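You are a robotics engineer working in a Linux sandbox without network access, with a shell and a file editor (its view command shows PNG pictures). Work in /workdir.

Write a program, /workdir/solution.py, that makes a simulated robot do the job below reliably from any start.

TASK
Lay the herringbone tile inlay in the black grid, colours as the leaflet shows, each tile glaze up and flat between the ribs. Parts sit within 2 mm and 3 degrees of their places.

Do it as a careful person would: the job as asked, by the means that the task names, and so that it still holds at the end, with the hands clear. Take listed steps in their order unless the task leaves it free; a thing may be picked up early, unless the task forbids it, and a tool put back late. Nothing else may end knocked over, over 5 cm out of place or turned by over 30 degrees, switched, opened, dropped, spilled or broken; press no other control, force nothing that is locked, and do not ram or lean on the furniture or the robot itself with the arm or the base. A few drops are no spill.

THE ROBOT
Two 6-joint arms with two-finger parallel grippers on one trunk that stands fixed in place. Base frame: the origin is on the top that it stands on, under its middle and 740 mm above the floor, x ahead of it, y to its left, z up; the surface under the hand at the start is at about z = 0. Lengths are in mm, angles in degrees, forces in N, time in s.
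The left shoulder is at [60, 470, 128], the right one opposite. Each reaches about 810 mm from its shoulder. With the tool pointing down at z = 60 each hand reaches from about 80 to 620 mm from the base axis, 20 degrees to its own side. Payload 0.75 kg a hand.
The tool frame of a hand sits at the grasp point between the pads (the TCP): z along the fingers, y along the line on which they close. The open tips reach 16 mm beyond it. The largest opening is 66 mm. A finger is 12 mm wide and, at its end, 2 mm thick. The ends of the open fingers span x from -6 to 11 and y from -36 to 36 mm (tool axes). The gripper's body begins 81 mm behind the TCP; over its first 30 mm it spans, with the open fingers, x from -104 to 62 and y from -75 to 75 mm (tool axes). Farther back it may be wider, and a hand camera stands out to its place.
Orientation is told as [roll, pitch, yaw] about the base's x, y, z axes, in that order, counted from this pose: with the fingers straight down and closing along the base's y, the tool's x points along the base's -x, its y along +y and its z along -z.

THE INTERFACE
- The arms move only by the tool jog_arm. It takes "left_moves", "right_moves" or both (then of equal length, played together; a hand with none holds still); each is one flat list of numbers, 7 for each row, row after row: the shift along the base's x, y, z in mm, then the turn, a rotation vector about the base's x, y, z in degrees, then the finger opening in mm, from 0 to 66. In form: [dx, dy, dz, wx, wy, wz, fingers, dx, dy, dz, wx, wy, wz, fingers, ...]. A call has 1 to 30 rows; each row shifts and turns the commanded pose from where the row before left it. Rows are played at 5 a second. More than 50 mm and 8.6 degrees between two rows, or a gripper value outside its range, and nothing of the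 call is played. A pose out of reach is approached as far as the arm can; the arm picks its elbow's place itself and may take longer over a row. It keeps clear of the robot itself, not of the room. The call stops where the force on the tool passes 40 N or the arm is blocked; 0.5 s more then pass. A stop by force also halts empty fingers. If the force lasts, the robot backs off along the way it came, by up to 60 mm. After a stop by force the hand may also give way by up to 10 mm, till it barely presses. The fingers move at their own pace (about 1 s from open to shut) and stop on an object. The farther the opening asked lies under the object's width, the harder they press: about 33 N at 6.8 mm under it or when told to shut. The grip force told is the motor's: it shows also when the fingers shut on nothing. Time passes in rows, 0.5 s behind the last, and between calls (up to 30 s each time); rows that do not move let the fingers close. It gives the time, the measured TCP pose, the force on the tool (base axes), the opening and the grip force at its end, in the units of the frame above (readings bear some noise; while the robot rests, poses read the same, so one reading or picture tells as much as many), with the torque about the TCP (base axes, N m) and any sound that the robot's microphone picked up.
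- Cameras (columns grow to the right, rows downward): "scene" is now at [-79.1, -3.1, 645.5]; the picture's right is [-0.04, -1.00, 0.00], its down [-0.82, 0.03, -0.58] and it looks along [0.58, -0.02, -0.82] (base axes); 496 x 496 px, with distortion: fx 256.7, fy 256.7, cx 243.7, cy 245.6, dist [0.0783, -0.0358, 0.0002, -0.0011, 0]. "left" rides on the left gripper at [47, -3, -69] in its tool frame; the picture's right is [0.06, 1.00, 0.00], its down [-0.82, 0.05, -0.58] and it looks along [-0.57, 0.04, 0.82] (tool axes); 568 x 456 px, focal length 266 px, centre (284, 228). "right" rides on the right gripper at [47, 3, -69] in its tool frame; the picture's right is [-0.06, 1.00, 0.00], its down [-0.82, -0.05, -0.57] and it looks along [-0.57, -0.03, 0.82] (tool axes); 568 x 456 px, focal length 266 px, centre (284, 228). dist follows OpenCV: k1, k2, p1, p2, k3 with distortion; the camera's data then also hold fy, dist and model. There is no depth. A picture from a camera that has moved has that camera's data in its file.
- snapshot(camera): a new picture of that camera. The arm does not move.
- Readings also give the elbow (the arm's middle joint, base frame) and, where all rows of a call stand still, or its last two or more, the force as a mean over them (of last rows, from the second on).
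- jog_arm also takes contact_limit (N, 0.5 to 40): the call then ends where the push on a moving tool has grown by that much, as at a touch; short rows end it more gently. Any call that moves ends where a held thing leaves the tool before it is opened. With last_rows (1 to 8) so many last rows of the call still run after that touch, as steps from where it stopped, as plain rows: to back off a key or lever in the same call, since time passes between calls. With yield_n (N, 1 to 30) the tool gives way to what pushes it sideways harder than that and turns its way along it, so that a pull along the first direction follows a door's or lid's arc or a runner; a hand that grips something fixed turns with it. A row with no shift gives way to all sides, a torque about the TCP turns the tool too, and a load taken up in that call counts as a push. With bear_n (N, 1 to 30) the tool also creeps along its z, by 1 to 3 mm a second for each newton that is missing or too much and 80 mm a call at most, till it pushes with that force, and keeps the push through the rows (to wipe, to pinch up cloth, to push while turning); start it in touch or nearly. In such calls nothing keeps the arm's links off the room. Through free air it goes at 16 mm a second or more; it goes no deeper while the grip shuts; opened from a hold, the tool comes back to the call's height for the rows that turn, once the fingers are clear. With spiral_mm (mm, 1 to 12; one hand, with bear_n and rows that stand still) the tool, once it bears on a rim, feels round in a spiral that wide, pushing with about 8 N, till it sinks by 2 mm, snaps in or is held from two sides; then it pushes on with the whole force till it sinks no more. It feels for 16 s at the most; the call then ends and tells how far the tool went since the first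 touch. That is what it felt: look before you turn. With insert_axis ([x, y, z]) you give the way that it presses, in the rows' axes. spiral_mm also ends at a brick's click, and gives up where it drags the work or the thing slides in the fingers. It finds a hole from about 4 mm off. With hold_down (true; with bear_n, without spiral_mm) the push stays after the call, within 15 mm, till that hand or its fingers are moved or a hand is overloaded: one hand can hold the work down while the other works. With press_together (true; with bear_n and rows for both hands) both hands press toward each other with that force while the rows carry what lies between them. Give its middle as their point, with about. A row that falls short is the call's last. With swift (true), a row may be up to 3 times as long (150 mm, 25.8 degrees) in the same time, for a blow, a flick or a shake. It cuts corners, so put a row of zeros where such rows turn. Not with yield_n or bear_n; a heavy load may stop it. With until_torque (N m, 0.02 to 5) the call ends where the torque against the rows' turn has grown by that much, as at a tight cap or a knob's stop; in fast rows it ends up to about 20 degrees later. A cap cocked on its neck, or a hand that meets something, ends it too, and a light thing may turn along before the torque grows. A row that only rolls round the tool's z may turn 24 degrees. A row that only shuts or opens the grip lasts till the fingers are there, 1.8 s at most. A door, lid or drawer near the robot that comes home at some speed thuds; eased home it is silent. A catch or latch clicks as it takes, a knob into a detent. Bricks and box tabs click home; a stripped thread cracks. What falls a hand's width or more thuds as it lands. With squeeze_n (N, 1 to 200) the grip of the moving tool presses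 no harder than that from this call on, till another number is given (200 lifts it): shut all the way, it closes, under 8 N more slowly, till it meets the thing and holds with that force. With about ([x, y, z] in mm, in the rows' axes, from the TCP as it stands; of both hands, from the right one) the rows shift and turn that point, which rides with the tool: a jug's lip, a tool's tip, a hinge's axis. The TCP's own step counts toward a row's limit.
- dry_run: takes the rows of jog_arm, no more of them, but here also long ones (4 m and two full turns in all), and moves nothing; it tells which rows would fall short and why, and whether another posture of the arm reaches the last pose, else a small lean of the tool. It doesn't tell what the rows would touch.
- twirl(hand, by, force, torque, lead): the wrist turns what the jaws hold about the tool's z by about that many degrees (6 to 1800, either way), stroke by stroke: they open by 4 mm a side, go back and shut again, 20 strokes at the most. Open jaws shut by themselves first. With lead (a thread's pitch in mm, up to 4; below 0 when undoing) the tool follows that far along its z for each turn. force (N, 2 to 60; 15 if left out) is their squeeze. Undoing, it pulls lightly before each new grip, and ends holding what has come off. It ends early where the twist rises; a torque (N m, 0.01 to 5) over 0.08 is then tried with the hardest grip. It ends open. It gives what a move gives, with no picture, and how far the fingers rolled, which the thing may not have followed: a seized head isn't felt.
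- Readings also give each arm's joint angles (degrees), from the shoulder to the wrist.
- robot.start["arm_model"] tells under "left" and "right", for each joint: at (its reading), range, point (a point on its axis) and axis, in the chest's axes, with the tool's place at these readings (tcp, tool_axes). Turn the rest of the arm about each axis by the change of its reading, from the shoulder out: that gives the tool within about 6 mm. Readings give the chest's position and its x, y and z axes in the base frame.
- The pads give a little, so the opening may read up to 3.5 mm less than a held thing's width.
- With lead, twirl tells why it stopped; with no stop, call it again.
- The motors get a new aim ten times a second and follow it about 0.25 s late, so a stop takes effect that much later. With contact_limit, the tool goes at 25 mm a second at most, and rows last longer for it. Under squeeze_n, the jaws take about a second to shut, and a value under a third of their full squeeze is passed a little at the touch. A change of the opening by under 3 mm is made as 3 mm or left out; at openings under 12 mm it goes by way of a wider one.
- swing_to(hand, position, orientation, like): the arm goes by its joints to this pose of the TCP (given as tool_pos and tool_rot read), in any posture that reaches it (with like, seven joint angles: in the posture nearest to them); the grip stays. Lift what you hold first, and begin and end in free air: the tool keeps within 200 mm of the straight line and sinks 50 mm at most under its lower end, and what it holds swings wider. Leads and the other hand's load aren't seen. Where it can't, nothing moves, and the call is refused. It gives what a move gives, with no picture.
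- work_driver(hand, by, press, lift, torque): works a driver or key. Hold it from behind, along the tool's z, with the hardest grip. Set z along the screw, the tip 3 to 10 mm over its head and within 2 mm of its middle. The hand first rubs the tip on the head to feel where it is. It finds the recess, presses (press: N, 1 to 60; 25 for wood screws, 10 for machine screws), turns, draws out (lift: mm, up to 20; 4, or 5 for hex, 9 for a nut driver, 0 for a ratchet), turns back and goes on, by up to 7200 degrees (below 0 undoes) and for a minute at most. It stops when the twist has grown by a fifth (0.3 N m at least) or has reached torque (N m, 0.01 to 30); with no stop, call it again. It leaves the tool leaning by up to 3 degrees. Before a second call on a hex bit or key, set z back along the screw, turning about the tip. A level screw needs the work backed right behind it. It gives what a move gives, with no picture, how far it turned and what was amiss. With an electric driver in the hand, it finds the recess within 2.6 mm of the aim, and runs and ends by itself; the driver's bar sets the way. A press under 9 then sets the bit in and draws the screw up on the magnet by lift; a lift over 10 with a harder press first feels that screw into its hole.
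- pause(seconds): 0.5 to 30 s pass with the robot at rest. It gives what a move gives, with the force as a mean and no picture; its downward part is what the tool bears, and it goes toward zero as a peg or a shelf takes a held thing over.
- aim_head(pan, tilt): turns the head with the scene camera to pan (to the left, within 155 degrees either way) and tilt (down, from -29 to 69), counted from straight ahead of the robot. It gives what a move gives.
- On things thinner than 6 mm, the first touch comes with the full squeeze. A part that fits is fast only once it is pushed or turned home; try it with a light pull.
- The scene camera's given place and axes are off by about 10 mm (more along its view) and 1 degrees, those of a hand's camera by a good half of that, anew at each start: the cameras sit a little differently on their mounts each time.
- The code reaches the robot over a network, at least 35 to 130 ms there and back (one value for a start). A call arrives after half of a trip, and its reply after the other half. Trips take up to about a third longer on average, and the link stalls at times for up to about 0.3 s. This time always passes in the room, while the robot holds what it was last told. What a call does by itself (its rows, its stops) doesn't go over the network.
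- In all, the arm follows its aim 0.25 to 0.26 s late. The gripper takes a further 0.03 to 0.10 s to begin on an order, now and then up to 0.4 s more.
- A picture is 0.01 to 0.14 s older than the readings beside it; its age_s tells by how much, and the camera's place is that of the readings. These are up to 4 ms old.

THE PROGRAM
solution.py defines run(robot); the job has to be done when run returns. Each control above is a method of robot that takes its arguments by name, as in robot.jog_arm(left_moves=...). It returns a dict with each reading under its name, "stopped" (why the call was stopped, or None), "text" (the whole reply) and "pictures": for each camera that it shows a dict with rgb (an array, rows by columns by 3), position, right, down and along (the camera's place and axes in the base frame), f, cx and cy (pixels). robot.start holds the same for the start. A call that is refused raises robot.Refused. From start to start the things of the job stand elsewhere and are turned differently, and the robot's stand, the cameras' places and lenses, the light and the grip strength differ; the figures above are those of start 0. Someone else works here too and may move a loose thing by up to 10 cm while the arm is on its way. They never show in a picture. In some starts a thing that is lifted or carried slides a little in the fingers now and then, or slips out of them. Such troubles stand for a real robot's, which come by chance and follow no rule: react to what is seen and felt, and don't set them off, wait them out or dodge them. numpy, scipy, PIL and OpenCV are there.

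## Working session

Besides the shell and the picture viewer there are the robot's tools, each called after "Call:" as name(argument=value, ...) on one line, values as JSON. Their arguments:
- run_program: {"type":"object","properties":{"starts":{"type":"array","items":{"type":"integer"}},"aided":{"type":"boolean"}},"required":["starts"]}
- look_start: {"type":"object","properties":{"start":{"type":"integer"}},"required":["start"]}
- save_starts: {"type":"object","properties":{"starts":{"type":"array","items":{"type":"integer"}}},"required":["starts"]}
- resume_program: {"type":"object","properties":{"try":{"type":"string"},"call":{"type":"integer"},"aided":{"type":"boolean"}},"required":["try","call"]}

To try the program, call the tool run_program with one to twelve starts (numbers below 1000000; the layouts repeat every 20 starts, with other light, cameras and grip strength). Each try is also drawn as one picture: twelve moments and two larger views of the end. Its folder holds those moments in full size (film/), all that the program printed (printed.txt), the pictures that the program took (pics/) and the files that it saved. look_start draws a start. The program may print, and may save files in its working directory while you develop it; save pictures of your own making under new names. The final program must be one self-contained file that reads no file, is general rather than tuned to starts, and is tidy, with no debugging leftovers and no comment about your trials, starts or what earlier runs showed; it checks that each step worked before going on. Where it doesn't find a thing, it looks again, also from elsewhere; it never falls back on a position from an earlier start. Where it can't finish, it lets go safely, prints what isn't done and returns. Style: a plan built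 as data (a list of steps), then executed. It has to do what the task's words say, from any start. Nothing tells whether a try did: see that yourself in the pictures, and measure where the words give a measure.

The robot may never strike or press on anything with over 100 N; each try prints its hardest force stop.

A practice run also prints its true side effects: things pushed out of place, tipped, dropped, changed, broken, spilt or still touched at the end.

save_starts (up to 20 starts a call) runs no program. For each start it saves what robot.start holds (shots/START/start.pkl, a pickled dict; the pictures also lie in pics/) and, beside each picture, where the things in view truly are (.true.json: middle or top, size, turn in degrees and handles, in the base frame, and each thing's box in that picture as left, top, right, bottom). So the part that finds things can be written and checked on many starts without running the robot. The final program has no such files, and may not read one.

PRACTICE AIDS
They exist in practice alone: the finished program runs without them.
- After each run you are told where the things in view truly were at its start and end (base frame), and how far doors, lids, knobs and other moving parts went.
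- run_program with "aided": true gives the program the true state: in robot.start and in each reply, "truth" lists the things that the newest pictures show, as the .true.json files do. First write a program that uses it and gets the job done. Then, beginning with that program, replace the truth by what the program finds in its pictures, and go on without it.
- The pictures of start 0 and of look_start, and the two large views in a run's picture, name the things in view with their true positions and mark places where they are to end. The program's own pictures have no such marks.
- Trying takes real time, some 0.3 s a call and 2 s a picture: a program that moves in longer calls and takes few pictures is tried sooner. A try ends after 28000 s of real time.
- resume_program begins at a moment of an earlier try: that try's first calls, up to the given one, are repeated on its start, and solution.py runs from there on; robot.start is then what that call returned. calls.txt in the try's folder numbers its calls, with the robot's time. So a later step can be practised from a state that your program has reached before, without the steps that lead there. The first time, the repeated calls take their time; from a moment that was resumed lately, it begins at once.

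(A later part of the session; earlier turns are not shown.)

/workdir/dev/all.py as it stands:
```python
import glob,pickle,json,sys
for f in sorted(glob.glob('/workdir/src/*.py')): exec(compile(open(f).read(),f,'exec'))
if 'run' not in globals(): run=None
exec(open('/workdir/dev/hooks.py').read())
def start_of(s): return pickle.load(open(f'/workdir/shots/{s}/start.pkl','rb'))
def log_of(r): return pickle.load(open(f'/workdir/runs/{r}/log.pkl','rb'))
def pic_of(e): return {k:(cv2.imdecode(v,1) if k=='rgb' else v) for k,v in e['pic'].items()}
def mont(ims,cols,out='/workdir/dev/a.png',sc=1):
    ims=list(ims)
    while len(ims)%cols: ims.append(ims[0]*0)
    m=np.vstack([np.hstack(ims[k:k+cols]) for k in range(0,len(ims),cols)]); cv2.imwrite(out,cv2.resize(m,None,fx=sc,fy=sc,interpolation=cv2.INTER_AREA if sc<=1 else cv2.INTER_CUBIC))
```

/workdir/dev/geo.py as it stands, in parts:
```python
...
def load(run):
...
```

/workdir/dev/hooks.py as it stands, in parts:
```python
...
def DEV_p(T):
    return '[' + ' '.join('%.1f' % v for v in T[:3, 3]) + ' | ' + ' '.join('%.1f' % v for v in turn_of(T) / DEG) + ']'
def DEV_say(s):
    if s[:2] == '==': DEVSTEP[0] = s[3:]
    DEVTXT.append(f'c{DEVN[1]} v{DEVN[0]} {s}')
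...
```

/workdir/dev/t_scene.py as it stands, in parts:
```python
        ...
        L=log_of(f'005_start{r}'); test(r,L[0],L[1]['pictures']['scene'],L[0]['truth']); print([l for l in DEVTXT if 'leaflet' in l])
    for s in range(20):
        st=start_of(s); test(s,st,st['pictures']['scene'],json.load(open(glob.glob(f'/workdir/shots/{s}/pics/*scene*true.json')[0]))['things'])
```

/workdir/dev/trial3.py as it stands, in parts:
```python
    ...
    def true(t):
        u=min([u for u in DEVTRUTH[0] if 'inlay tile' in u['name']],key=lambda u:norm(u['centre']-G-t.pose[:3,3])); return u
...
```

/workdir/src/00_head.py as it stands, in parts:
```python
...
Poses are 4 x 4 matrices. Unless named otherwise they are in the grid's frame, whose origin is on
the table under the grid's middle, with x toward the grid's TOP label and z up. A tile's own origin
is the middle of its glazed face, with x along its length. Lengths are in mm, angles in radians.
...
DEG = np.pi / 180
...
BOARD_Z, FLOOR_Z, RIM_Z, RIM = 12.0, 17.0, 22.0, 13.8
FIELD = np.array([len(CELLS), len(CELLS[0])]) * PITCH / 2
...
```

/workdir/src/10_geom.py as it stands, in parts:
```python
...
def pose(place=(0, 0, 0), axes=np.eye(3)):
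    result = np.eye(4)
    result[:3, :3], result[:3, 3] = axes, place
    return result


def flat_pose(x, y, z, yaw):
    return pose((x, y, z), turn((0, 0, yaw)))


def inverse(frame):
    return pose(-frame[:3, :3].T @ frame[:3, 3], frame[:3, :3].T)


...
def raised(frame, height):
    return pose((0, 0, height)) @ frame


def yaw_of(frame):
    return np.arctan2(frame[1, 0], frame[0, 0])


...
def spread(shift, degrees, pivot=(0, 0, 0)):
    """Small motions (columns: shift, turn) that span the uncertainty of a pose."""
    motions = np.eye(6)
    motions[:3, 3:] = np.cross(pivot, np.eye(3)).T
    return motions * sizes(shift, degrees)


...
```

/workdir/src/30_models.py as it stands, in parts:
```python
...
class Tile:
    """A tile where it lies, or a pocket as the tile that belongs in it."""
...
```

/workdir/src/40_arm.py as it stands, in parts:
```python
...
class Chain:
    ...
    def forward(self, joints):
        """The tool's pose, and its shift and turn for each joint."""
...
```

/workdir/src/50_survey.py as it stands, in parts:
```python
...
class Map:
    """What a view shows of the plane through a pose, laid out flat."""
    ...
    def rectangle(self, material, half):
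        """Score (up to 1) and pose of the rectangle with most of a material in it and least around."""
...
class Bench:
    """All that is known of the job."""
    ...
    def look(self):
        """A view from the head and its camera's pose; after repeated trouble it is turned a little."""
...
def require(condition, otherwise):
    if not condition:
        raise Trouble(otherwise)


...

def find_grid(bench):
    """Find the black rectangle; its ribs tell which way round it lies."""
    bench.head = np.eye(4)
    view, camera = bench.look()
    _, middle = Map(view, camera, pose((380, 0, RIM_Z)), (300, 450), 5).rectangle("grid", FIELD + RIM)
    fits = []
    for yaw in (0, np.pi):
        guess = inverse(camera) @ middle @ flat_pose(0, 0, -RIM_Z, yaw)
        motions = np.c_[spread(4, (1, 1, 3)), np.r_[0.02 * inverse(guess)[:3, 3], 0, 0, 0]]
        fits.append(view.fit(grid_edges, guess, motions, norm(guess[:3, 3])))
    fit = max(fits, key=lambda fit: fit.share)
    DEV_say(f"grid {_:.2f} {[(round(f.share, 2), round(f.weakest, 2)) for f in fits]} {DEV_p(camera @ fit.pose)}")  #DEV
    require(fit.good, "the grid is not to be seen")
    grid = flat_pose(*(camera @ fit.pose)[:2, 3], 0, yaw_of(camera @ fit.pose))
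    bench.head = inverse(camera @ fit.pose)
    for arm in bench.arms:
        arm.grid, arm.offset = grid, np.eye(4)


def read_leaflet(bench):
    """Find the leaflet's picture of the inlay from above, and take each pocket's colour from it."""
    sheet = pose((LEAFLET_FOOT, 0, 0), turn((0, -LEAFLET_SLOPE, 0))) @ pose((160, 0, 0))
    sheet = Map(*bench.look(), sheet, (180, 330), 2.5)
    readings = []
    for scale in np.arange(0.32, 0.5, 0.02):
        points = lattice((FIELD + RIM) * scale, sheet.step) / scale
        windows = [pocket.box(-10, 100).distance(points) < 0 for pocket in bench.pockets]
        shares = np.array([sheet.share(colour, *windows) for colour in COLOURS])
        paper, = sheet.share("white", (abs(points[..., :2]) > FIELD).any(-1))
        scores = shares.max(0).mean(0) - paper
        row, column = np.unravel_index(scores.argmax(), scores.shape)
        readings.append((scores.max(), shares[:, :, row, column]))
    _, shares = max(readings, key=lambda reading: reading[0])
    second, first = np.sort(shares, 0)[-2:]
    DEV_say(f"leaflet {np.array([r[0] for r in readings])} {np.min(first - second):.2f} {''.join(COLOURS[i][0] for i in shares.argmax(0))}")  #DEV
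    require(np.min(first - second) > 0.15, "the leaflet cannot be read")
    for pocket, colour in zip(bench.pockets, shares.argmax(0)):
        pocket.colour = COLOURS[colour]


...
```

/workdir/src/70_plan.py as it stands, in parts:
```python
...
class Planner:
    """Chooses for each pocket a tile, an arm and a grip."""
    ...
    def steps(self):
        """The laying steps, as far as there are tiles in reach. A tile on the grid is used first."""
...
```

```bash
cd /workdir && python3 - <<'E'
s=open('src/50_survey.py').read()
a=s.index('def find_grid'); b=s.index('def read_leaflet')
s=s[:a]+'''def find_grid(bench):
    """Find the black rectangle, and by its edges the head camera's true pose."""
    bench.head = np.eye(4)
    view, camera = bench.look()
    score, middle = Map(view, camera, pose((380, 0, RIM_Z)), (300, 450), 5).rectangle("grid", FIELD + RIM)
    guess = inverse(camera) @ raised(middle, -RIM_Z)
    along_view = np.r_[0.02 * inverse(guess)[:3, 3], 0, 0, 0]
    fit = view.fit(grid_edges, guess, np.c_[spread(4, (1, 1, 3)), along_view], norm(guess[:3, 3]))
    DEV_say(f"grid {score:.2f} {fit.share:.2f} {fit.weakest:.2f} {DEV_p(camera @ fit.pose)}")  #DEV
    require(score > 0.55 and fit.share > 0.4, "the grid is not to be seen")
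    grid = camera @ fit.pose
    bench.head = inverse(grid)
    for arm in bench.arms:
        arm.grid, arm.offset = flat_pose(*grid[:2, 3], 0, yaw_of(grid)), np.eye(4)


'''+s[b:]
open('src/50_survey.py','w').write(s)
s=open('src/00_head.py').read()
s=s.replace("with x toward the grid's TOP label and z up.","with x toward its far side (TOP) and z up.")
open('src/00_head.py','w').write(s)
E
sed -i 's/for s in range(20):/for s in ():/' dev/t_scene.py; python3 dev/t_scene.py
cat > dev/t_plan.py <<'E'
exec(open('/workdir/dev/all.py').read())
COL='blue white yellow white green green red red white white yellow blue'.split()
for s in range(20):
    class R: start=start_of(s)
    T=json.load(open(glob.glob(f'/workdir/shots/{s}/pics/*scene*true.json')[0]))['things']
    g=np.array([t for t in T if t['name']=='setting grid'][0]['centre'])*(1,1,0)
    b=Bench(R); DEVTXT.clear()
    for a in b.arms: a.grid=pose(g); assert norm(a.chain.forward(a.joints)[0]-a.reading)<1e-6
    for p,c in zip(b.pockets,'blue white yellow green green white red white red white yellow blue'.split()): p.colour=c
    b.loose=[Tile(c,1+(t['size'][0]>60),flat_pose(*(t['centre']-g)[:2],23,t['yaw']*DEG)) for t,c in zip(T,COL)]
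    t0=time.time(); st=Planner(b).steps()
    print(s,g[:2],len(st),'%.1fs'%(time.time()-t0),' '.join(l.split()[-1] for l in DEVTXT))
    for l in DEVTXT:
        if s in map(int,sys.argv[1:]) or '+' in l or 'lean 0' in l or 'lean -' in l or int(l.split()[-1])>35: print('   ',l[12:])
print(np.degrees(a.chain.limits))
E
python3 dev/t_plan.py 0 5
```

```text
0 grid 0.88 0.70 0.52 [383.2 -18.9 -12.5 | 0.7 1.0 0.2] ['0.15 rrrwrrwwrwwr'] 12 0.76 [2. 5.] 4.6s
['c0 v2 leaflet [0.64 0.59 0.56 0.54 0.57 0.59 0.58 0.55 0.54] 0.15 rrrwrrwwrwwr']
1 grid 0.96 0.68 0.52 [383.8 -36.7 11.6 | 0.1 -0.0 0.3] ['0.00 rrrrrrrrrrrw'] 12 0.8 [5. 4.] 4.6s
['c0 v5 leaflet [0.61 0.54 0.49 0.46 0.48 0.48 0.46 0.44 0.42] 0.00 rrrrrrrrrrrw']
2 grid 0.92 0.69 0.51 [374.3 -87.5 -10.6 | 0.4 0.3 -0.0] ['0.72 wwwwwwwwwwww'] 12 0.8 [5. 4.] 4.4s
['c0 v8 leaflet [0.62 0.61 0.54 0.51 0.53 0.53 0.52 0.53 0.5 ] 0.72 wwwwwwwwwwww']
8  grid 0.91 0.68 0.55 [334.4 6.5 -0.0 | -0.1 0.3 -0.4] ['0.00 rrrrrrrrrrrr'] 12 0.83 [5. 4.] 4.4s
['c0 v11 leaflet [0.73 0.65 0.56 0.55 0.58 0.69 0.66 0.63 0.64] 0.00 rrrrrrrrrrrr']
0 [385. -30.] 60 0.5s 6 9 12 6 9 4 9 7 6 8 10 6
    square blue tile [ 50. 352.] l ->A lean -22 shift 0 ext 391,518 roll 82,118 cost 6
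    long white tile [ 31. 240.] l ->B lean -29 shift 0 ext 517,529 roll -40,-107 cost 9
    square yellow tile [ -41. -346.] r ->C lean -29 shift 0 ext 286,529 roll -64,-116 cost 12
    long green tile [-50. 240.] l ->D lean -22 shift 0 ext 449,473 roll -33,-108 cost 6
    long green tile [-131. -240.] r ->E lean -16 shift 0 ext 256,507 roll -109,-129 cost 9
    long white tile [ 112. -240.] r ->F lean -22 shift 0 ext 461,499 roll -91,-114 cost 4
    long red tile [-131.  240.] l ->G lean -16 shift 0 ext 293,518 roll 121,139 cost 9
    long white tile [  31. -240.] r ->H lean -16 shift 0 ext 394,523 roll -99,-46 cost 7
    long red tile [ -50. -240.] r ->I lean -16 shift 0 ext 392,523 roll 40,-38 cost 6
    long white tile [112. 240.] l ->J lean -16 shift 0 ext 489,448 roll 106,138 cost 8
    square yellow tile [-50. 352.] l ->K lean -22 shift 0 ext 371,534 roll -40,-100 cost 10
    square blue tile [  50. -371.] r ->L lean -22 shift 0 ext 425,481 roll -51,-40 cost 6
1 [385. -30.] 60 0.5s 6 9 12 6 9 4 9 6 6 8 10 6
    square blue tile [ 50. 352.] l ->A lean -22 shift 0 ext 391,518 roll 82,118 cost 6
    long white tile [ 31. 240.] l ->B lean -29 shift 0 ext 518,529 roll -40,-107 cost 9
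    square yellow tile [ -49. -368.] r ->C lean -29 shift 0 ext 289,529 roll -57,-116 cost 12
    long green tile [-50. 240.] l ->D lean -22 shift 0 ext 449,473 roll -33,-108 cost 6
    long green tile [-131. -240.] r ->E lean -16 shift 0 ext 256,507 roll -109,-129 cost 9
    long white tile [ 112. -240.] r ->F lean -22 shift 0 ext 461,498 roll -91,-114 cost 4
    long red tile [-131.  240.] l ->G lean -16 shift 0 ext 293,519 roll 121,139 cost 9
    long white tile [  31. -240.] r ->H lean -22 shift 0 ext 464,442 roll 45,101 cost 6
    long red tile [ -50. -240.] r ->I lean -16 shift 0 ext 392,523 roll 40,-38 cost 6
    long white tile [112. 240.] l ->J lean -16 shift 0 ext 489,448 roll 106,138 cost 8
    square yellow tile [-50. 352.] l ->K lean -22 shift 0 ext 371,534 roll -40,-100 cost 10
    square blue tile [  56. -366.] r ->L lean -22 shift 0 ext 433,481 roll -50,-40 cost 6
2 [385. -80.] 60 0.5s 9 27 9 6 8 4 12 6 5 7 12 6
    square blue tile [ 43. 340.] l ->A lean -29 shift 0 ext 410,533 roll 73,117 cost 9
    long white tile [ 31. 240.] l ->B lean -29 shift 0 ext 554,572 roll -39,-110 cost 27
    square yellow tile [ -50. -352.] r ->C lean -22 shift 0 ext 293,515 roll -62,-117 cost 9
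    long green tile [-50. 240.] l ->D lean -22 shift 0 ext 489,516 roll -31,-108 cost 6
    long green tile [-118. -252.] r ->E lean -16 shift 0 ext 240,474 roll -95,-123 cost 8
    long white tile [ 112. -240.] r ->F lean -22 shift 0 ext 451,472 roll -85,-107 cost 4
    long red tile [-131.  240.] l ->G lean -22 shift 0 ext 311,540 roll 118,139 cost 12
    long white tile [  31. -240.] r ->H lean -22 shift 0 ext 373,500 roll -82,-39 cost 6
    long red tile [ -50. -240.] r ->I lean -22 shift 0 ext 372,508 roll 40,-32 cost 5
    long white tile [112. 240.] l ->J lean -16 shift 0 ext 511,489 roll 113,143 cost 7
    square yellow tile [-50. 352.] l ->K lean -22 shift 0 ext 311,536 roll 90,146 cost 12
    square blue tile [  61. -374.] r ->L lean -22 shift 0 ext 461,447 roll -30,-35 cost 6
3 [385.  20.] 60 0.5s 6 7 13 6 11 5 8 17 13 5 10 7
    square blue tile [ 50. 352.] l ->A lean -22 shift 0 ext 386,490 roll 76,111 cost 6
    long white tile [112. 240.] l ->B lean -22 shift 0 ext 534,503 roll -52,-116 cost 7
    square yellow tile [-55. 338.] l ->C lean -29 shift 0 ext 274,535 roll 65,117 cost 13
    long green tile [-48. 230.] l ->D lean -16 shift 0 ext 398,446 roll -48,-118 cost 6
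    long green tile [-131. -240.] r ->E lean -22 shift 0 ext 270,526 roll -106,-129 cost 11
    long white tile [ 112. -240.] r ->F lean -22 shift 0 ext 476,528 roll -98,-120 cost 5
    long red tile [-151.  232.] l ->G lean -16 shift 0 ext 323,480 roll 48,134 cost 8
    long white tile [  28. -224.] r ->H lean -16 shift 0 ext 413,561 roll -115,-51 cost 17
    long red tile [ -52. -228.] r ->I lean -16 shift 0 ext 441,557 roll 28,-43 cost 13
    long white tile [ 31. 240.] l ->J lean -22 shift 0 ext 471,527 roll -44,-27 cost 5
    square yellow tile [ -50. -352.] r ->K lean -16 shift 0 ext 301,504 roll -90,-145 cost 10
    square blue tile [  50. -352.] r ->L lean -22 shift 0 ext 488,517 roll -15,-45 cost 7
4 [385.  20.] 60 0.5s 6 8 14 6 11 5 9 17 14 5 10 7
    square blue tile [ 50. 352.] l ->A lean -22 shift 0 ext 385,490 roll 76,111 cost 6
    long white tile [124. 246.] l ->B lean -16 shift 0 ext 532,517 roll -55,-122 cost 8
    square yellow tile [-65. 361.] l ->C lean -29 shift 0 ext 370,535 roll 23,117 cost 14
    long green tile [-50. 240.] l ->D lean -16 shift 0 ext 399,446 roll -39,-118 cost 6
    long green tile [-131. -240.] r ->E lean -22 shift 0 ext 270,526 roll -106,-129 cost 11
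    long white tile [ 112. -240.] r ->F lean -22 shift 0 ext 476,528 roll -98,-120 cost 5
    long red tile [-131.  240.] l ->G lean -16 shift 0 ext 262,480 roll 112,134 cost 9
    long white tile [  31. -240.] r ->H lean -16 shift 0 ext 414,561 roll -106,-51 cost 17
    long red tile [ -50. -240.] r ->I lean -16 shift 0 ext 427,556 roll 36,-43 cost 14
    long white tile [ 31. 240.] l ->J lean -22 shift 0 ext 470,527 roll -44,-27 cost 5
    square yellow tile [ -38. -331.] r ->K lean -16 shift 0 ext 315,504 roll -97,-145 cost 10
    square blue tile [  50. -352.] r ->L lean -22 shift 0 ext 487,517 roll -15,-45 cost 7
5 [ 385. -130.] 60 0.5s 20 8 10 13 6 32 10 6 5 7 21 7
    square blue tile [ 50. 352.] l ->A lean -29 shift 0 ext 408,566 roll 86,125 cost 20
    long white tile [ 112. -240.] r ->B lean -22 shift 0 ext 483,498 roll 59,116 cost 8
    square yellow tile [ -40. -372.] r ->C lean -22 shift 0 ext 354,487 roll -34,-111 cost 10
    long green tile [-50. 240.] l ->D lean -29 shift 0 ext 548,548 roll -29,-103 cost 13
    long green tile [-131. -240.] r ->E lean -16 shift 0 ext 271,525 roll 41,40 cost 6
    long white tile [ 31. 240.] r ->F lean -29 shift 20 ext 581,433 roll -135,-87 cost 32
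    long red tile [-131.  240.] r ->G lean -22 shift 0 ext 540,422 roll -154,-118 cost 10
    long white tile [  31. -240.] r ->H lean -22 shift 0 ext 367,468 roll -75,-34 cost 6
    long red tile [ -50. -240.] r ->I lean -22 shift 0 ext 290,482 roll -72,-27 cost 5
    long white tile [112. 240.] l ->J lean -22 shift 0 ext 524,511 roll 113,143 cost 7
    square yellow tile [-50. 352.] l ->K lean -29 shift 0 ext 462,557 roll 28,145 cost 21
    square blue tile [  50. -352.] r ->L lean -22 shift 0 ext 468,415 roll 1,32 cost 7
6 [385. -30.] 60 0.5s 7 10 12 6 9 4 9 7 6 7 10 6
    square blue tile [ 55. 364.] l ->A lean -22 shift 0 ext 406,518 roll 74,118 cost 7
    long white tile [123. 260.] l ->B lean -22 shift 0 ext 541,543 roll -63,-115 cost 10
    square yellow tile [ -50. -352.] r ->C lean -29 shift 0 ext 286,529 roll -60,-116 cost 12
    long green tile [-50. 240.] l ->D lean -22 shift 0 ext 449,473 roll -33,-108 cost 6
    long green tile [-131. -240.] r ->E lean -16 shift 0 ext 256,507 roll -109,-129 cost 9
    long white tile [ 112. -240.] r ->F lean -22 shift 0 ext 461,498 roll -91,-114 cost 4
    long red tile [-131.  240.] l ->G lean -16 shift 0 ext 293,518 roll 121,139 cost 9
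    long white tile [  31. -240.] r ->H lean -16 shift 0 ext 394,523 roll -99,-46 cost 7
    long red tile [ -50. -240.] r ->I lean -16 shift 0 ext 392,523 roll 40,-38 cost 6
    long white tile [ 31. 240.] l ->J lean -16 shift 0 ext 418,448 roll 108,138 cost 7
    square yellow tile [-50. 352.] l ->K lean -22 shift 0 ext 371,534 roll -40,-100 cost 10
    square blue tile [  70. -350.] r ->L lean -22 shift 0 ext 455,496 roll 48,28 cost 6
7 [385. -30.] 60 0.5s 6 9 13 6 9 4 9 6 6 8 10 7
    square blue tile [ 50. 352.] l ->A lean -22 shift 0 ext 391,518 roll 82,118 cost 6
    long white tile [ 31. 240.] l ->B lean -29 shift 0 ext 518,529 roll -40,-107 cost 9
    square yellow tile [ -35. -363.] r ->C lean -29 shift 0 ext 262,529 roll -73,-116 cost 13
    long green tile [-50. 240.] l ->D lean -22 shift 0 ext 449,473 roll -33,-108 cost 6
    long green tile [-131. -240.] r ->E lean -16 shift 0 ext 256,507 roll -109,-129 cost 9
    long white tile [ 115. -253.] r ->F lean -22 shift 0 ext 442,498 roll -103,-114 cost 4
    long red tile [-131.  240.] l ->G lean -16 shift 0 ext 293,518 roll 121,139 cost 9
    long white tile [  31. -240.] r ->H lean -22 shift 0 ext 464,442 roll 45,101 cost 6
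    long red tile [ -50. -240.] r ->I lean -16 shift 0 ext 392,523 roll 40,-38 cost 6
    long white tile [112. 240.] l ->J lean -16 shift 0 ext 489,448 roll 106,138 cost 8
    square yellow tile [-50. 352.] l ->K lean -22 shift 0 ext 371,534 roll -40,-100 cost 10
    square blue tile [  50. -352.] r ->L lean -22 shift 0 ext 422,496 roll 55,28 cost 7
8 [335.  20.] 60 0.5s 7 5 10 5 9 5 10 9 6 5 12 7
    square blue tile [ 50. 352.] l ->A lean -16 shift 0 ext 341,464 roll 83,120 cost 7
    long white tile [111. 226.] l ->B lean -22 shift 0 ext 470,475 roll -65,-109 cost 5
    square yellow tile [-50. 352.] l ->C lean -22 shift 0 ext 242,517 roll 71,127 cost 10
    long green tile [-50. 240.] l ->D lean -22 shift 0 ext 381,507 roll -31,40 cost 5
    long green tile [-142. -253.] r ->E lean -16 shift 0 ext 262,512 roll -94,-138 cost 9
    long white tile [ 112. -240.] r ->F lean -22 shift 0 ext 430,491 roll -97,-122 cost 5
    long red tile [-131.  240.] l ->G lean -16 shift 0 ext 227,450 roll 121,138 cost 10
    long white tile [  31. -240.] r ->H lean -16 shift 0 ext 372,533 roll -109,-54 cost 9
    long red tile [ -50. -240.] r ->I lean -16 shift 0 ext 397,523 roll 31,-46 cost 6
    long white tile [ 31. 240.] l ->J lean -22 shift 0 ext 433,505 roll -39,-21 cost 5
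    square yellow tile [ -59. -366.] r ->K lean -16 shift 0 ext 228,481 roll -110,-151 cost 12
    square blue tile [  50. -352.] r ->L lean -22 shift 0 ext 404,518 roll 46,21 cost 7
9 [385. -30.] 60 0.5s 6 9 12 6 9 4 9 7 6 8 10 6
    square blue tile [ 50. 352.] l ->A lean -22 shift 0 ext 391,518 roll 83,118 cost 6
    long white tile [ 31. 240.] l ->B lean -29 shift 0 ext 518,529 roll -40,-107 cost 9
    square yellow tile [ -50. -352.] r ->C lean -29 shift 0 ext 286,529 roll -60,-116 cost 12
    long green tile [-50. 240.] l ->D lean -22 shift 0 ext 449,473 roll -33,-108 cost 6
    long green tile [-131. -240.] r ->E lean -16 shift 0 ext 256,507 roll -109,-129 cost 9
    long white tile [ 112. -240.] r ->F lean -22 shift 0 ext 461,498 roll -91,-113 cost 4
    long red tile [-149.  259.] l ->G lean -16 shift 0 ext 283,519 roll 100,139 cost 9
    long white tile [  31. -240.] r ->H lean -16 shift 0 ext 393,523 roll -99,-46 cost 7
    long red tile [ -50. -240.] r ->I lean -16 shift 0 ext 392,523 roll 40,-38 cost 6
    long white tile [127. 269.] l ->J lean -16 shift 0 ext 483,448 roll 112,138 cost 8
    square yellow tile [-50. 352.] l ->K lean -22 shift 0 ext 371,534 roll -40,-100 cost 10
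    square blue tile [  67. -344.] r ->L lean -22 shift 0 ext 472,496 roll 36,28 cost 6
10 [385. -30.] 60 0.5s 6 9 12 6 8 4 9 7 6 8 10 7
    square blue tile [ 50. 352.] l ->A lean -22 shift 0 ext 391,518 roll 82,118 cost 6
    long white tile [ 31. 240.] l ->B lean -29 shift 0 ext 518,529 roll -40,-107 cost 9
    square yellow tile [ -50. -352.] r ->C lean -29 shift 0 ext 286,529 roll -60,-116 cost 12
    long green tile [-50. 240.] l ->D lean -22 shift 0 ext 449,473 roll -33,-109 cost 6
    long green tile [-149. -225.] r ->E lean -22 shift 0 ext 296,491 roll -61,-122 cost 8
    long white tile [ 112. -240.] r ->F lean -22 shift 0 ext 461,499 roll -91,-114 cost 4
    long red tile [-131.  240.] l ->G lean -16 shift 0 ext 293,519 roll 121,139 cost 9
    long white tile [  31. -240.] r ->H lean -16 shift 0 ext 394,523 roll -99,-46 cost 7
    long red tile [ -50. -240.] r ->I lean -16 shift 0 ext 393,523 roll 40,-38 cost 6
    long white tile [112. 240.] l ->J lean -16 shift 0 ext 489,448 roll 106,138 cost 8
    square yellow tile [-50. 352.] l ->K lean -22 shift 0 ext 371,534 roll -40,-100 cost 10
    square blue tile [  50. -352.] r ->L lean -22 shift 0 ext 422,496 roll 55,28 cost 7
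11 [385. -30.] 60 0.5s 6 9 12 6 9 4 9 7 6 8 10 6
    square blue tile [ 50. 352.] l ->A lean -22 shift 0 ext 391,518 roll 82,118 cost 6
    long white tile [ 31. 240.] l ->B lean -29 shift 0 ext 518,529 roll -40,-107 cost 9
    square yellow tile [ -50. -352.] r ->C lean -29 shift 0 ext 286,529 roll -60,-116 cost 12
    long green tile [-50. 240.] l ->D lean -22 shift 0 ext 449,473 roll -33,-108 cost 6
    long green tile [-131. -240.] r ->E lean -16 shift 0 ext 256,507 roll -109,-129 cost 9
    long white tile [ 112. -240.] r ->F lean -22 shift 0 ext 461,499 roll -91,-113 cost 4
    long red tile [-131.  240.] l ->G lean -16 shift 0 ext 293,518 roll 121,139 cost 9
    long white tile [  31. -240.] r ->H lean -16 shift 0 ext 394,523 roll -99,-46 cost 7
    long red tile [ -50. -240.] r ->I lean -16 shift 0 ext 392,523 roll 40,-38 cost 6
    long white tile [112. 240.] l ->J lean -16 shift 0 ext 489,448 roll 106,138 cost 8
    square yellow tile [-50. 352.] l ->K lean -22 shift 0 ext 371,534 roll -40,-100 cost 10
    square blue tile [  62. -359.] r ->L lean -22 shift 0 ext 436,481 roll -53,-40 cost 6
12 [385. -30.] 60 0.5s 6 9 12 6 10 4 9 6 6 8 10 7
    square blue tile [ 50. 352.] l ->A lean -22 shift 0 ext 390,518 roll 82,118 cost 6
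    long white tile [ 31. 240.] l ->B lean -29 shift 0 ext 517,529 roll -40,-107 cost 9
    square yellow tile [ -50. -352.] r ->C lean -29 shift 0 ext 286,529 roll -60,-116 cost 12
    long green tile [-50. 240.] l ->D lean -22 shift 0 ext 449,473 roll -33,-108 cost 6
    long green tile [-149. -256.] r ->E lean -22 shift 0 ext 336,491 roll -24,-122 cost 10
    long white tile [ 112. -240.] r ->F lean -22 shift 0 ext 461,498 roll -91,-114 cost 4
    long red tile [-131.  240.] l ->G lean -16 shift 0 ext 293,518 roll 122,139 cost 9
    long white tile [  31. -240.] r ->H lean -22 shift 0 ext 464,442 roll 45,101 cost 6
    long red tile [ -50. -240.] r ->I lean -16 shift 0 ext 392,523 roll 40,-38 cost 6
    long white tile [112. 240.] l ->J lean -16 shift 0 ext 489,447 roll 106,138 cost 8
    square yellow tile [-50. 352.] l ->K lean -22 shift 0 ext 370,534 roll -40,-100 cost 10
    square blue tile [  50. -352.] r ->L lean -22 shift 0 ext 422,496 roll 55,28 cost 7
13 [385. -80.] 60 0.5s 9 27 10 6 9 4 12 6 5 7 12 7
    square blue tile [ 50. 352.] l ->A lean -29 shift 0 ext 393,533 roll 79,117 cost 9
    long white tile [ 31. 240.] l ->B lean -29 shift 0 ext 554,572 roll -39,-110 cost 27
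    square yellow tile [ -51. -334.] r ->C lean -22 shift 0 ext 265,515 roll -79,-117 cost 10
    long green tile [-50. 240.] l ->D lean -22 shift 0 ext 489,516 roll -31,-108 cost 6
    long green tile [-146. -236.] r ->E lean -16 shift 0 ext 222,474 roll -102,-123 cost 9
    long white tile [ 112. -240.] r ->F lean -22 shift 0 ext 451,472 roll -85,-107 cost 4
    long red tile [-131.  240.] l ->G lean -22 shift 0 ext 311,540 roll 118,139 cost 12
    long white tile [  31. -240.] r ->H lean -22 shift 0 ext 373,501 roll -82,-39 cost 6
    long red tile [ -50. -240.] r ->I lean -22 shift 0 ext 372,508 roll 40,-32 cost 5
    long white tile [112. 240.] l ->J lean -16 shift 0 ext 511,489 roll 113,143 cost 7
    square yellow tile [-65. 343.] l ->K lean -22 shift 0 ext 366,536 roll 55,146 cost 12
    square blue tile [  50. -352.] r ->L lean -22 shift 0 ext 404,455 roll 60,29 cost 7
14 [385. -30.] 60 0.5s 7 9 12 6 9 4 9 7 6 8 10 7
    square blue tile [ 55. 371.] l ->A lean -22 shift 0 ext 415,517 roll -68,-119 cost 7
    long white tile [ 31. 240.] l ->B lean -29 shift 0 ext 517,529 roll -40,-107 cost 9
    square yellow tile [ -50. -352.] r ->C lean -29 shift 0 ext 286,529 roll -60,-116 cost 12
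    long green tile [-50. 240.] l ->D lean -22 shift 0 ext 449,473 roll -33,-108 cost 6
    long green tile [-131. -240.] r ->E lean -16 shift 0 ext 256,507 roll -109,-129 cost 9
    long white tile [ 112. -240.] r ->F lean -22 shift 0 ext 461,498 roll -91,-114 cost 4
    long red tile [-131.  240.] l ->G lean -16 shift 0 ext 293,518 roll 122,139 cost 9
    long white tile [  41. -260.] r ->H lean -16 shift 0 ext 406,523 roll -86,-46 cost 7
    long red tile [ -52. -220.] r ->I lean -16 shift 0 ext 401,523 roll 42,-38 cost 6
    long white tile [112. 240.] l ->J lean -16 shift 0 ext 489,447 roll 106,138 cost 8
    square yellow tile [-50. 352.] l ->K lean -22 shift 0 ext 370,534 roll -40,-100 cost 10
    square blue tile [  58. -368.] r ->L lean -22 shift 0 ext 424,496 roll 56,28 cost 7
15 [385. -30.] 60 0.5s 6 9 12 6 8 4 9 7 6 8 10 6
    square blue tile [ 50. 352.] l ->A lean -22 shift 0 ext 391,518 roll 82,118 cost 6
    long white tile [ 31. 240.] l ->B lean -29 shift 0 ext 518,529 roll -40,-107 cost 9
    square yellow tile [ -50. -352.] r ->C lean -29 shift 0 ext 286,529 roll -60,-116 cost 12
    long green tile [-50. 240.] l ->D lean -22 shift 0 ext 449,473 roll -33,-108 cost 6
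    long green tile [-142. -223.] r ->E lean -22 shift 0 ext 272,491 roll -77,-122 cost 8
    long white tile [ 112. -240.] r ->F lean -22 shift 0 ext 461,499 roll -91,-114 cost 4
    long red tile [-131.  240.] l ->G lean -16 shift 0 ext 293,519 roll 121,139 cost 9
    long white tile [  31. -240.] r ->H lean -16 shift 0 ext 394,523 roll -99,-46 cost 7
    long red tile [ -50. -240.] r ->I lean -16 shift 0 ext 393,523 roll 40,-38 cost 6
    long white tile [112. 240.] l ->J lean -16 shift 0 ext 489,448 roll 106,138 cost 8
    square yellow tile [-61. 334.] l ->K lean -22 shift 0 ext 375,534 roll -37,-100 cost 10
    square blue tile [  48. -330.] r ->L lean -22 shift 0 ext 441,496 roll 46,28 cost 6
16 [385. -30.] 60 0.5s 6 8 13 6 9 4 10 6 6 7 10 7
    square blue tile [ 50. 352.] l ->A lean -22 shift 0 ext 391,518 roll 82,118 cost 6
    long white tile [132. 269.] l ->B lean -29 shift 0 ext 463,529 roll -95,-107 cost 8
    square yellow tile [ -54. -366.] r ->C lean -29 shift 0 ext 257,529 roll -67,-116 cost 13
    long green tile [-50. 240.] l ->D lean -22 shift 0 ext 449,473 roll -33,-108 cost 6
    long green tile [-131. -240.] r ->E lean -16 shift 0 ext 256,507 roll -109,-129 cost 9
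    long white tile [ 112. -240.] r ->F lean -22 shift 0 ext 461,498 roll -91,-114 cost 4
    long red tile [-142.  227.] l ->G lean -22 shift 0 ext 421,500 roll 6,133 cost 10
    long white tile [  31. -240.] r ->H lean -22 shift 0 ext 464,442 roll 45,101 cost 6
    long red tile [ -50. -240.] r ->I lean -16 shift 0 ext 392,523 roll 40,-38 cost 6
    long white tile [ 31. 240.] l ->J lean -16 shift 0 ext 418,448 roll 108,138 cost 7
    square yellow tile [-70. 362.] l ->K lean -22 shift 0 ext 321,534 roll -55,-100 cost 10
    square blue tile [  50. -352.] r ->L lean -22 shift 0 ext 422,496 roll 55,28 cost 7
17 [335.  20.] 60 0.5s 7 7 10 5 10 5 10 9 6 5 11 6
    square blue tile [ 50. 352.] l ->A lean -16 shift 0 ext 341,464 roll 83,120 cost 7
    long white tile [126. 278.] l ->B lean -22 shift 0 ext 489,476 roll -48,-109 cost 7
    square yellow tile [-50. 352.] l ->C lean -22 shift 0 ext 242,517 roll 72,127 cost 10
    long green tile [-50. 240.] l ->D lean -22 shift 0 ext 381,507 roll -30,40 cost 5
    long green tile [-131. -240.] r ->E lean -16 shift 0 ext 255,512 roll -129,-138 cost 10
    long white tile [ 115. -259.] r ->F lean -16 shift 0 ext 432,507 roll -106,-128 cost 5
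    long red tile [-131.  240.] l ->G lean -16 shift 0 ext 227,450 roll 121,138 cost 10
    long white tile [  31. -240.] r ->H lean -16 shift 0 ext 371,533 roll -109,-54 cost 9
    long red tile [ -50. -240.] r ->I lean -16 shift 0 ext 397,523 roll 31,-46 cost 6
    long white tile [ 31. 240.] l ->J lean -22 shift 0 ext 433,505 roll -39,-21 cost 5
    square yellow tile [ -50. -352.] r ->K lean -16 shift 0 ext 256,481 roll -92,-151 cost 11
    square blue tile [  59. -368.] r ->L lean -22 shift 0 ext 396,486 roll -52,-48 cost 6
18 [385. -30.] 60 0.5s 7 9 12 6 9 4 9 7 6 8 10 7
    square blue tile [ 32. 358.] l ->A lean -22 shift 0 ext 376,517 roll -79,-119 cost 7
    long white tile [ 31. 240.] l ->B lean -29 shift 0 ext 518,529 roll -40,-107 cost 9
    square yellow tile [ -50. -352.] r ->C lean -29 shift 0 ext 286,529 roll -60,-116 cost 12
    long green tile [-50. 240.] l ->D lean -22 shift 0 ext 449,473 roll -33,-108 cost 6
    long green tile [-131. -240.] r ->E lean -16 shift 0 ext 256,507 roll -109,-129 cost 9
    long white tile [ 112. -240.] r ->F lean -22 shift 0 ext 461,498 roll -91,-113 cost 4
    long red tile [-131.  240.] l ->G lean -16 shift 0 ext 293,519 roll 121,139 cost 9
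    long white tile [  31. -240.] r ->H lean -16 shift 0 ext 394,523 roll -99,-46 cost 7
    long red tile [ -50. -240.] r ->I lean -16 shift 0 ext 392,523 roll 40,-38 cost 6
    long white tile [112. 240.] l ->J lean -16 shift 0 ext 489,448 roll 106,138 cost 8
    square yellow tile [-50. 352.] l ->K lean -22 shift 0 ext 371,534 roll -40,-100 cost 10
    square blue tile [  42. -371.] r ->L lean -22 shift 0 ext 416,496 roll 51,28 cost 7
19 [385. -30.] 60 0.5s 6 9 12 6 9 4 9 7 6 8 10 7
    square blue tile [ 50. 352.] l ->A lean -22 shift 0 ext 391,518 roll 82,118 cost 6
    long white tile [ 31. 240.] l ->B lean -29 shift 0 ext 517,529 roll -40,-107 cost 9
    square yellow tile [ -32. -369.] r ->C lean -29 shift 0 ext 307,529 roll -58,-116 cost 12
    long green tile [-50. 240.] l ->D lean -22 shift 0 ext 449,473 roll -33,-108 cost 6
    long green tile [-131. -240.] r ->E lean -16 shift 0 ext 256,507 roll -109,-129 cost 9
    long white tile [ 112. -240.] r ->F lean -22 shift 0 ext 461,498 roll -91,-114 cost 4
    long red tile [-131.  240.] l ->G lean -16 shift 0 ext 293,518 roll 121,139 cost 9
    long white tile [  31. -240.] r ->H lean -16 shift 0 ext 393,523 roll -99,-46 cost 7
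    long red tile [ -50. -240.] r ->I lean -16 shift 0 ext 392,523 roll 40,-38 cost 6
    long white tile [119. 274.] l ->J lean -16 shift 0 ext 477,448 roll 108,138 cost 8
    square yellow tile [-67. 365.] l ->K lean -22 shift 0 ext 343,534 roll -43,-100 cost 10
    square blue tile [  50. -352.] r ->L lean -22 shift 0 ext 422,496 roll 55,28 cost 7
[[-249.39  -92.77   -9.23 -174.81 -105.03 -248.86]
 [ 100.61   81.23  166.77  175.19  125.97  101.14]]
```

```bash
cd /workdir && ls src dev runs && wc -l src/*.py
```

```text
dev:
a.png
all.py
an1.py
an2.py
an3.py
an4.py
an5.py
b.png
build.sh
core.py
crop.py
err.py
fing.py
fing2.py
geo.py
hooks.py
ims.pkl
kin.py
lib0.py
mont.py
ov.py
ov0.png
ov12.png
ov18.png
ov6.png
plot.py
poses.pkl
show.py
simarm.py
src_v1
steps.py
t_plan.py
t_scene.py
tmp.py
trial1.py
trial2.py
trial3.py

runs:
002_start0
003_start0
004_start0
005_start0
005_start1
005_start2
005_start8
006_start0
006_start7
007_start0
008_start0
009_start0
009_start8
010_start2
010_start5

src:
00_head.py
10_geom.py
20_edges.py
30_models.py
40_arm.py
50_survey.py
60_steps.py
70_plan.py
   68 src/00_head.py
   89 src/10_geom.py
  177 src/20_edges.py
  125 src/30_models.py
  232 src/40_arm.py
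  150 src/50_survey.py
  171 src/60_steps.py
  119 src/70_plan.py
 1131 total
```

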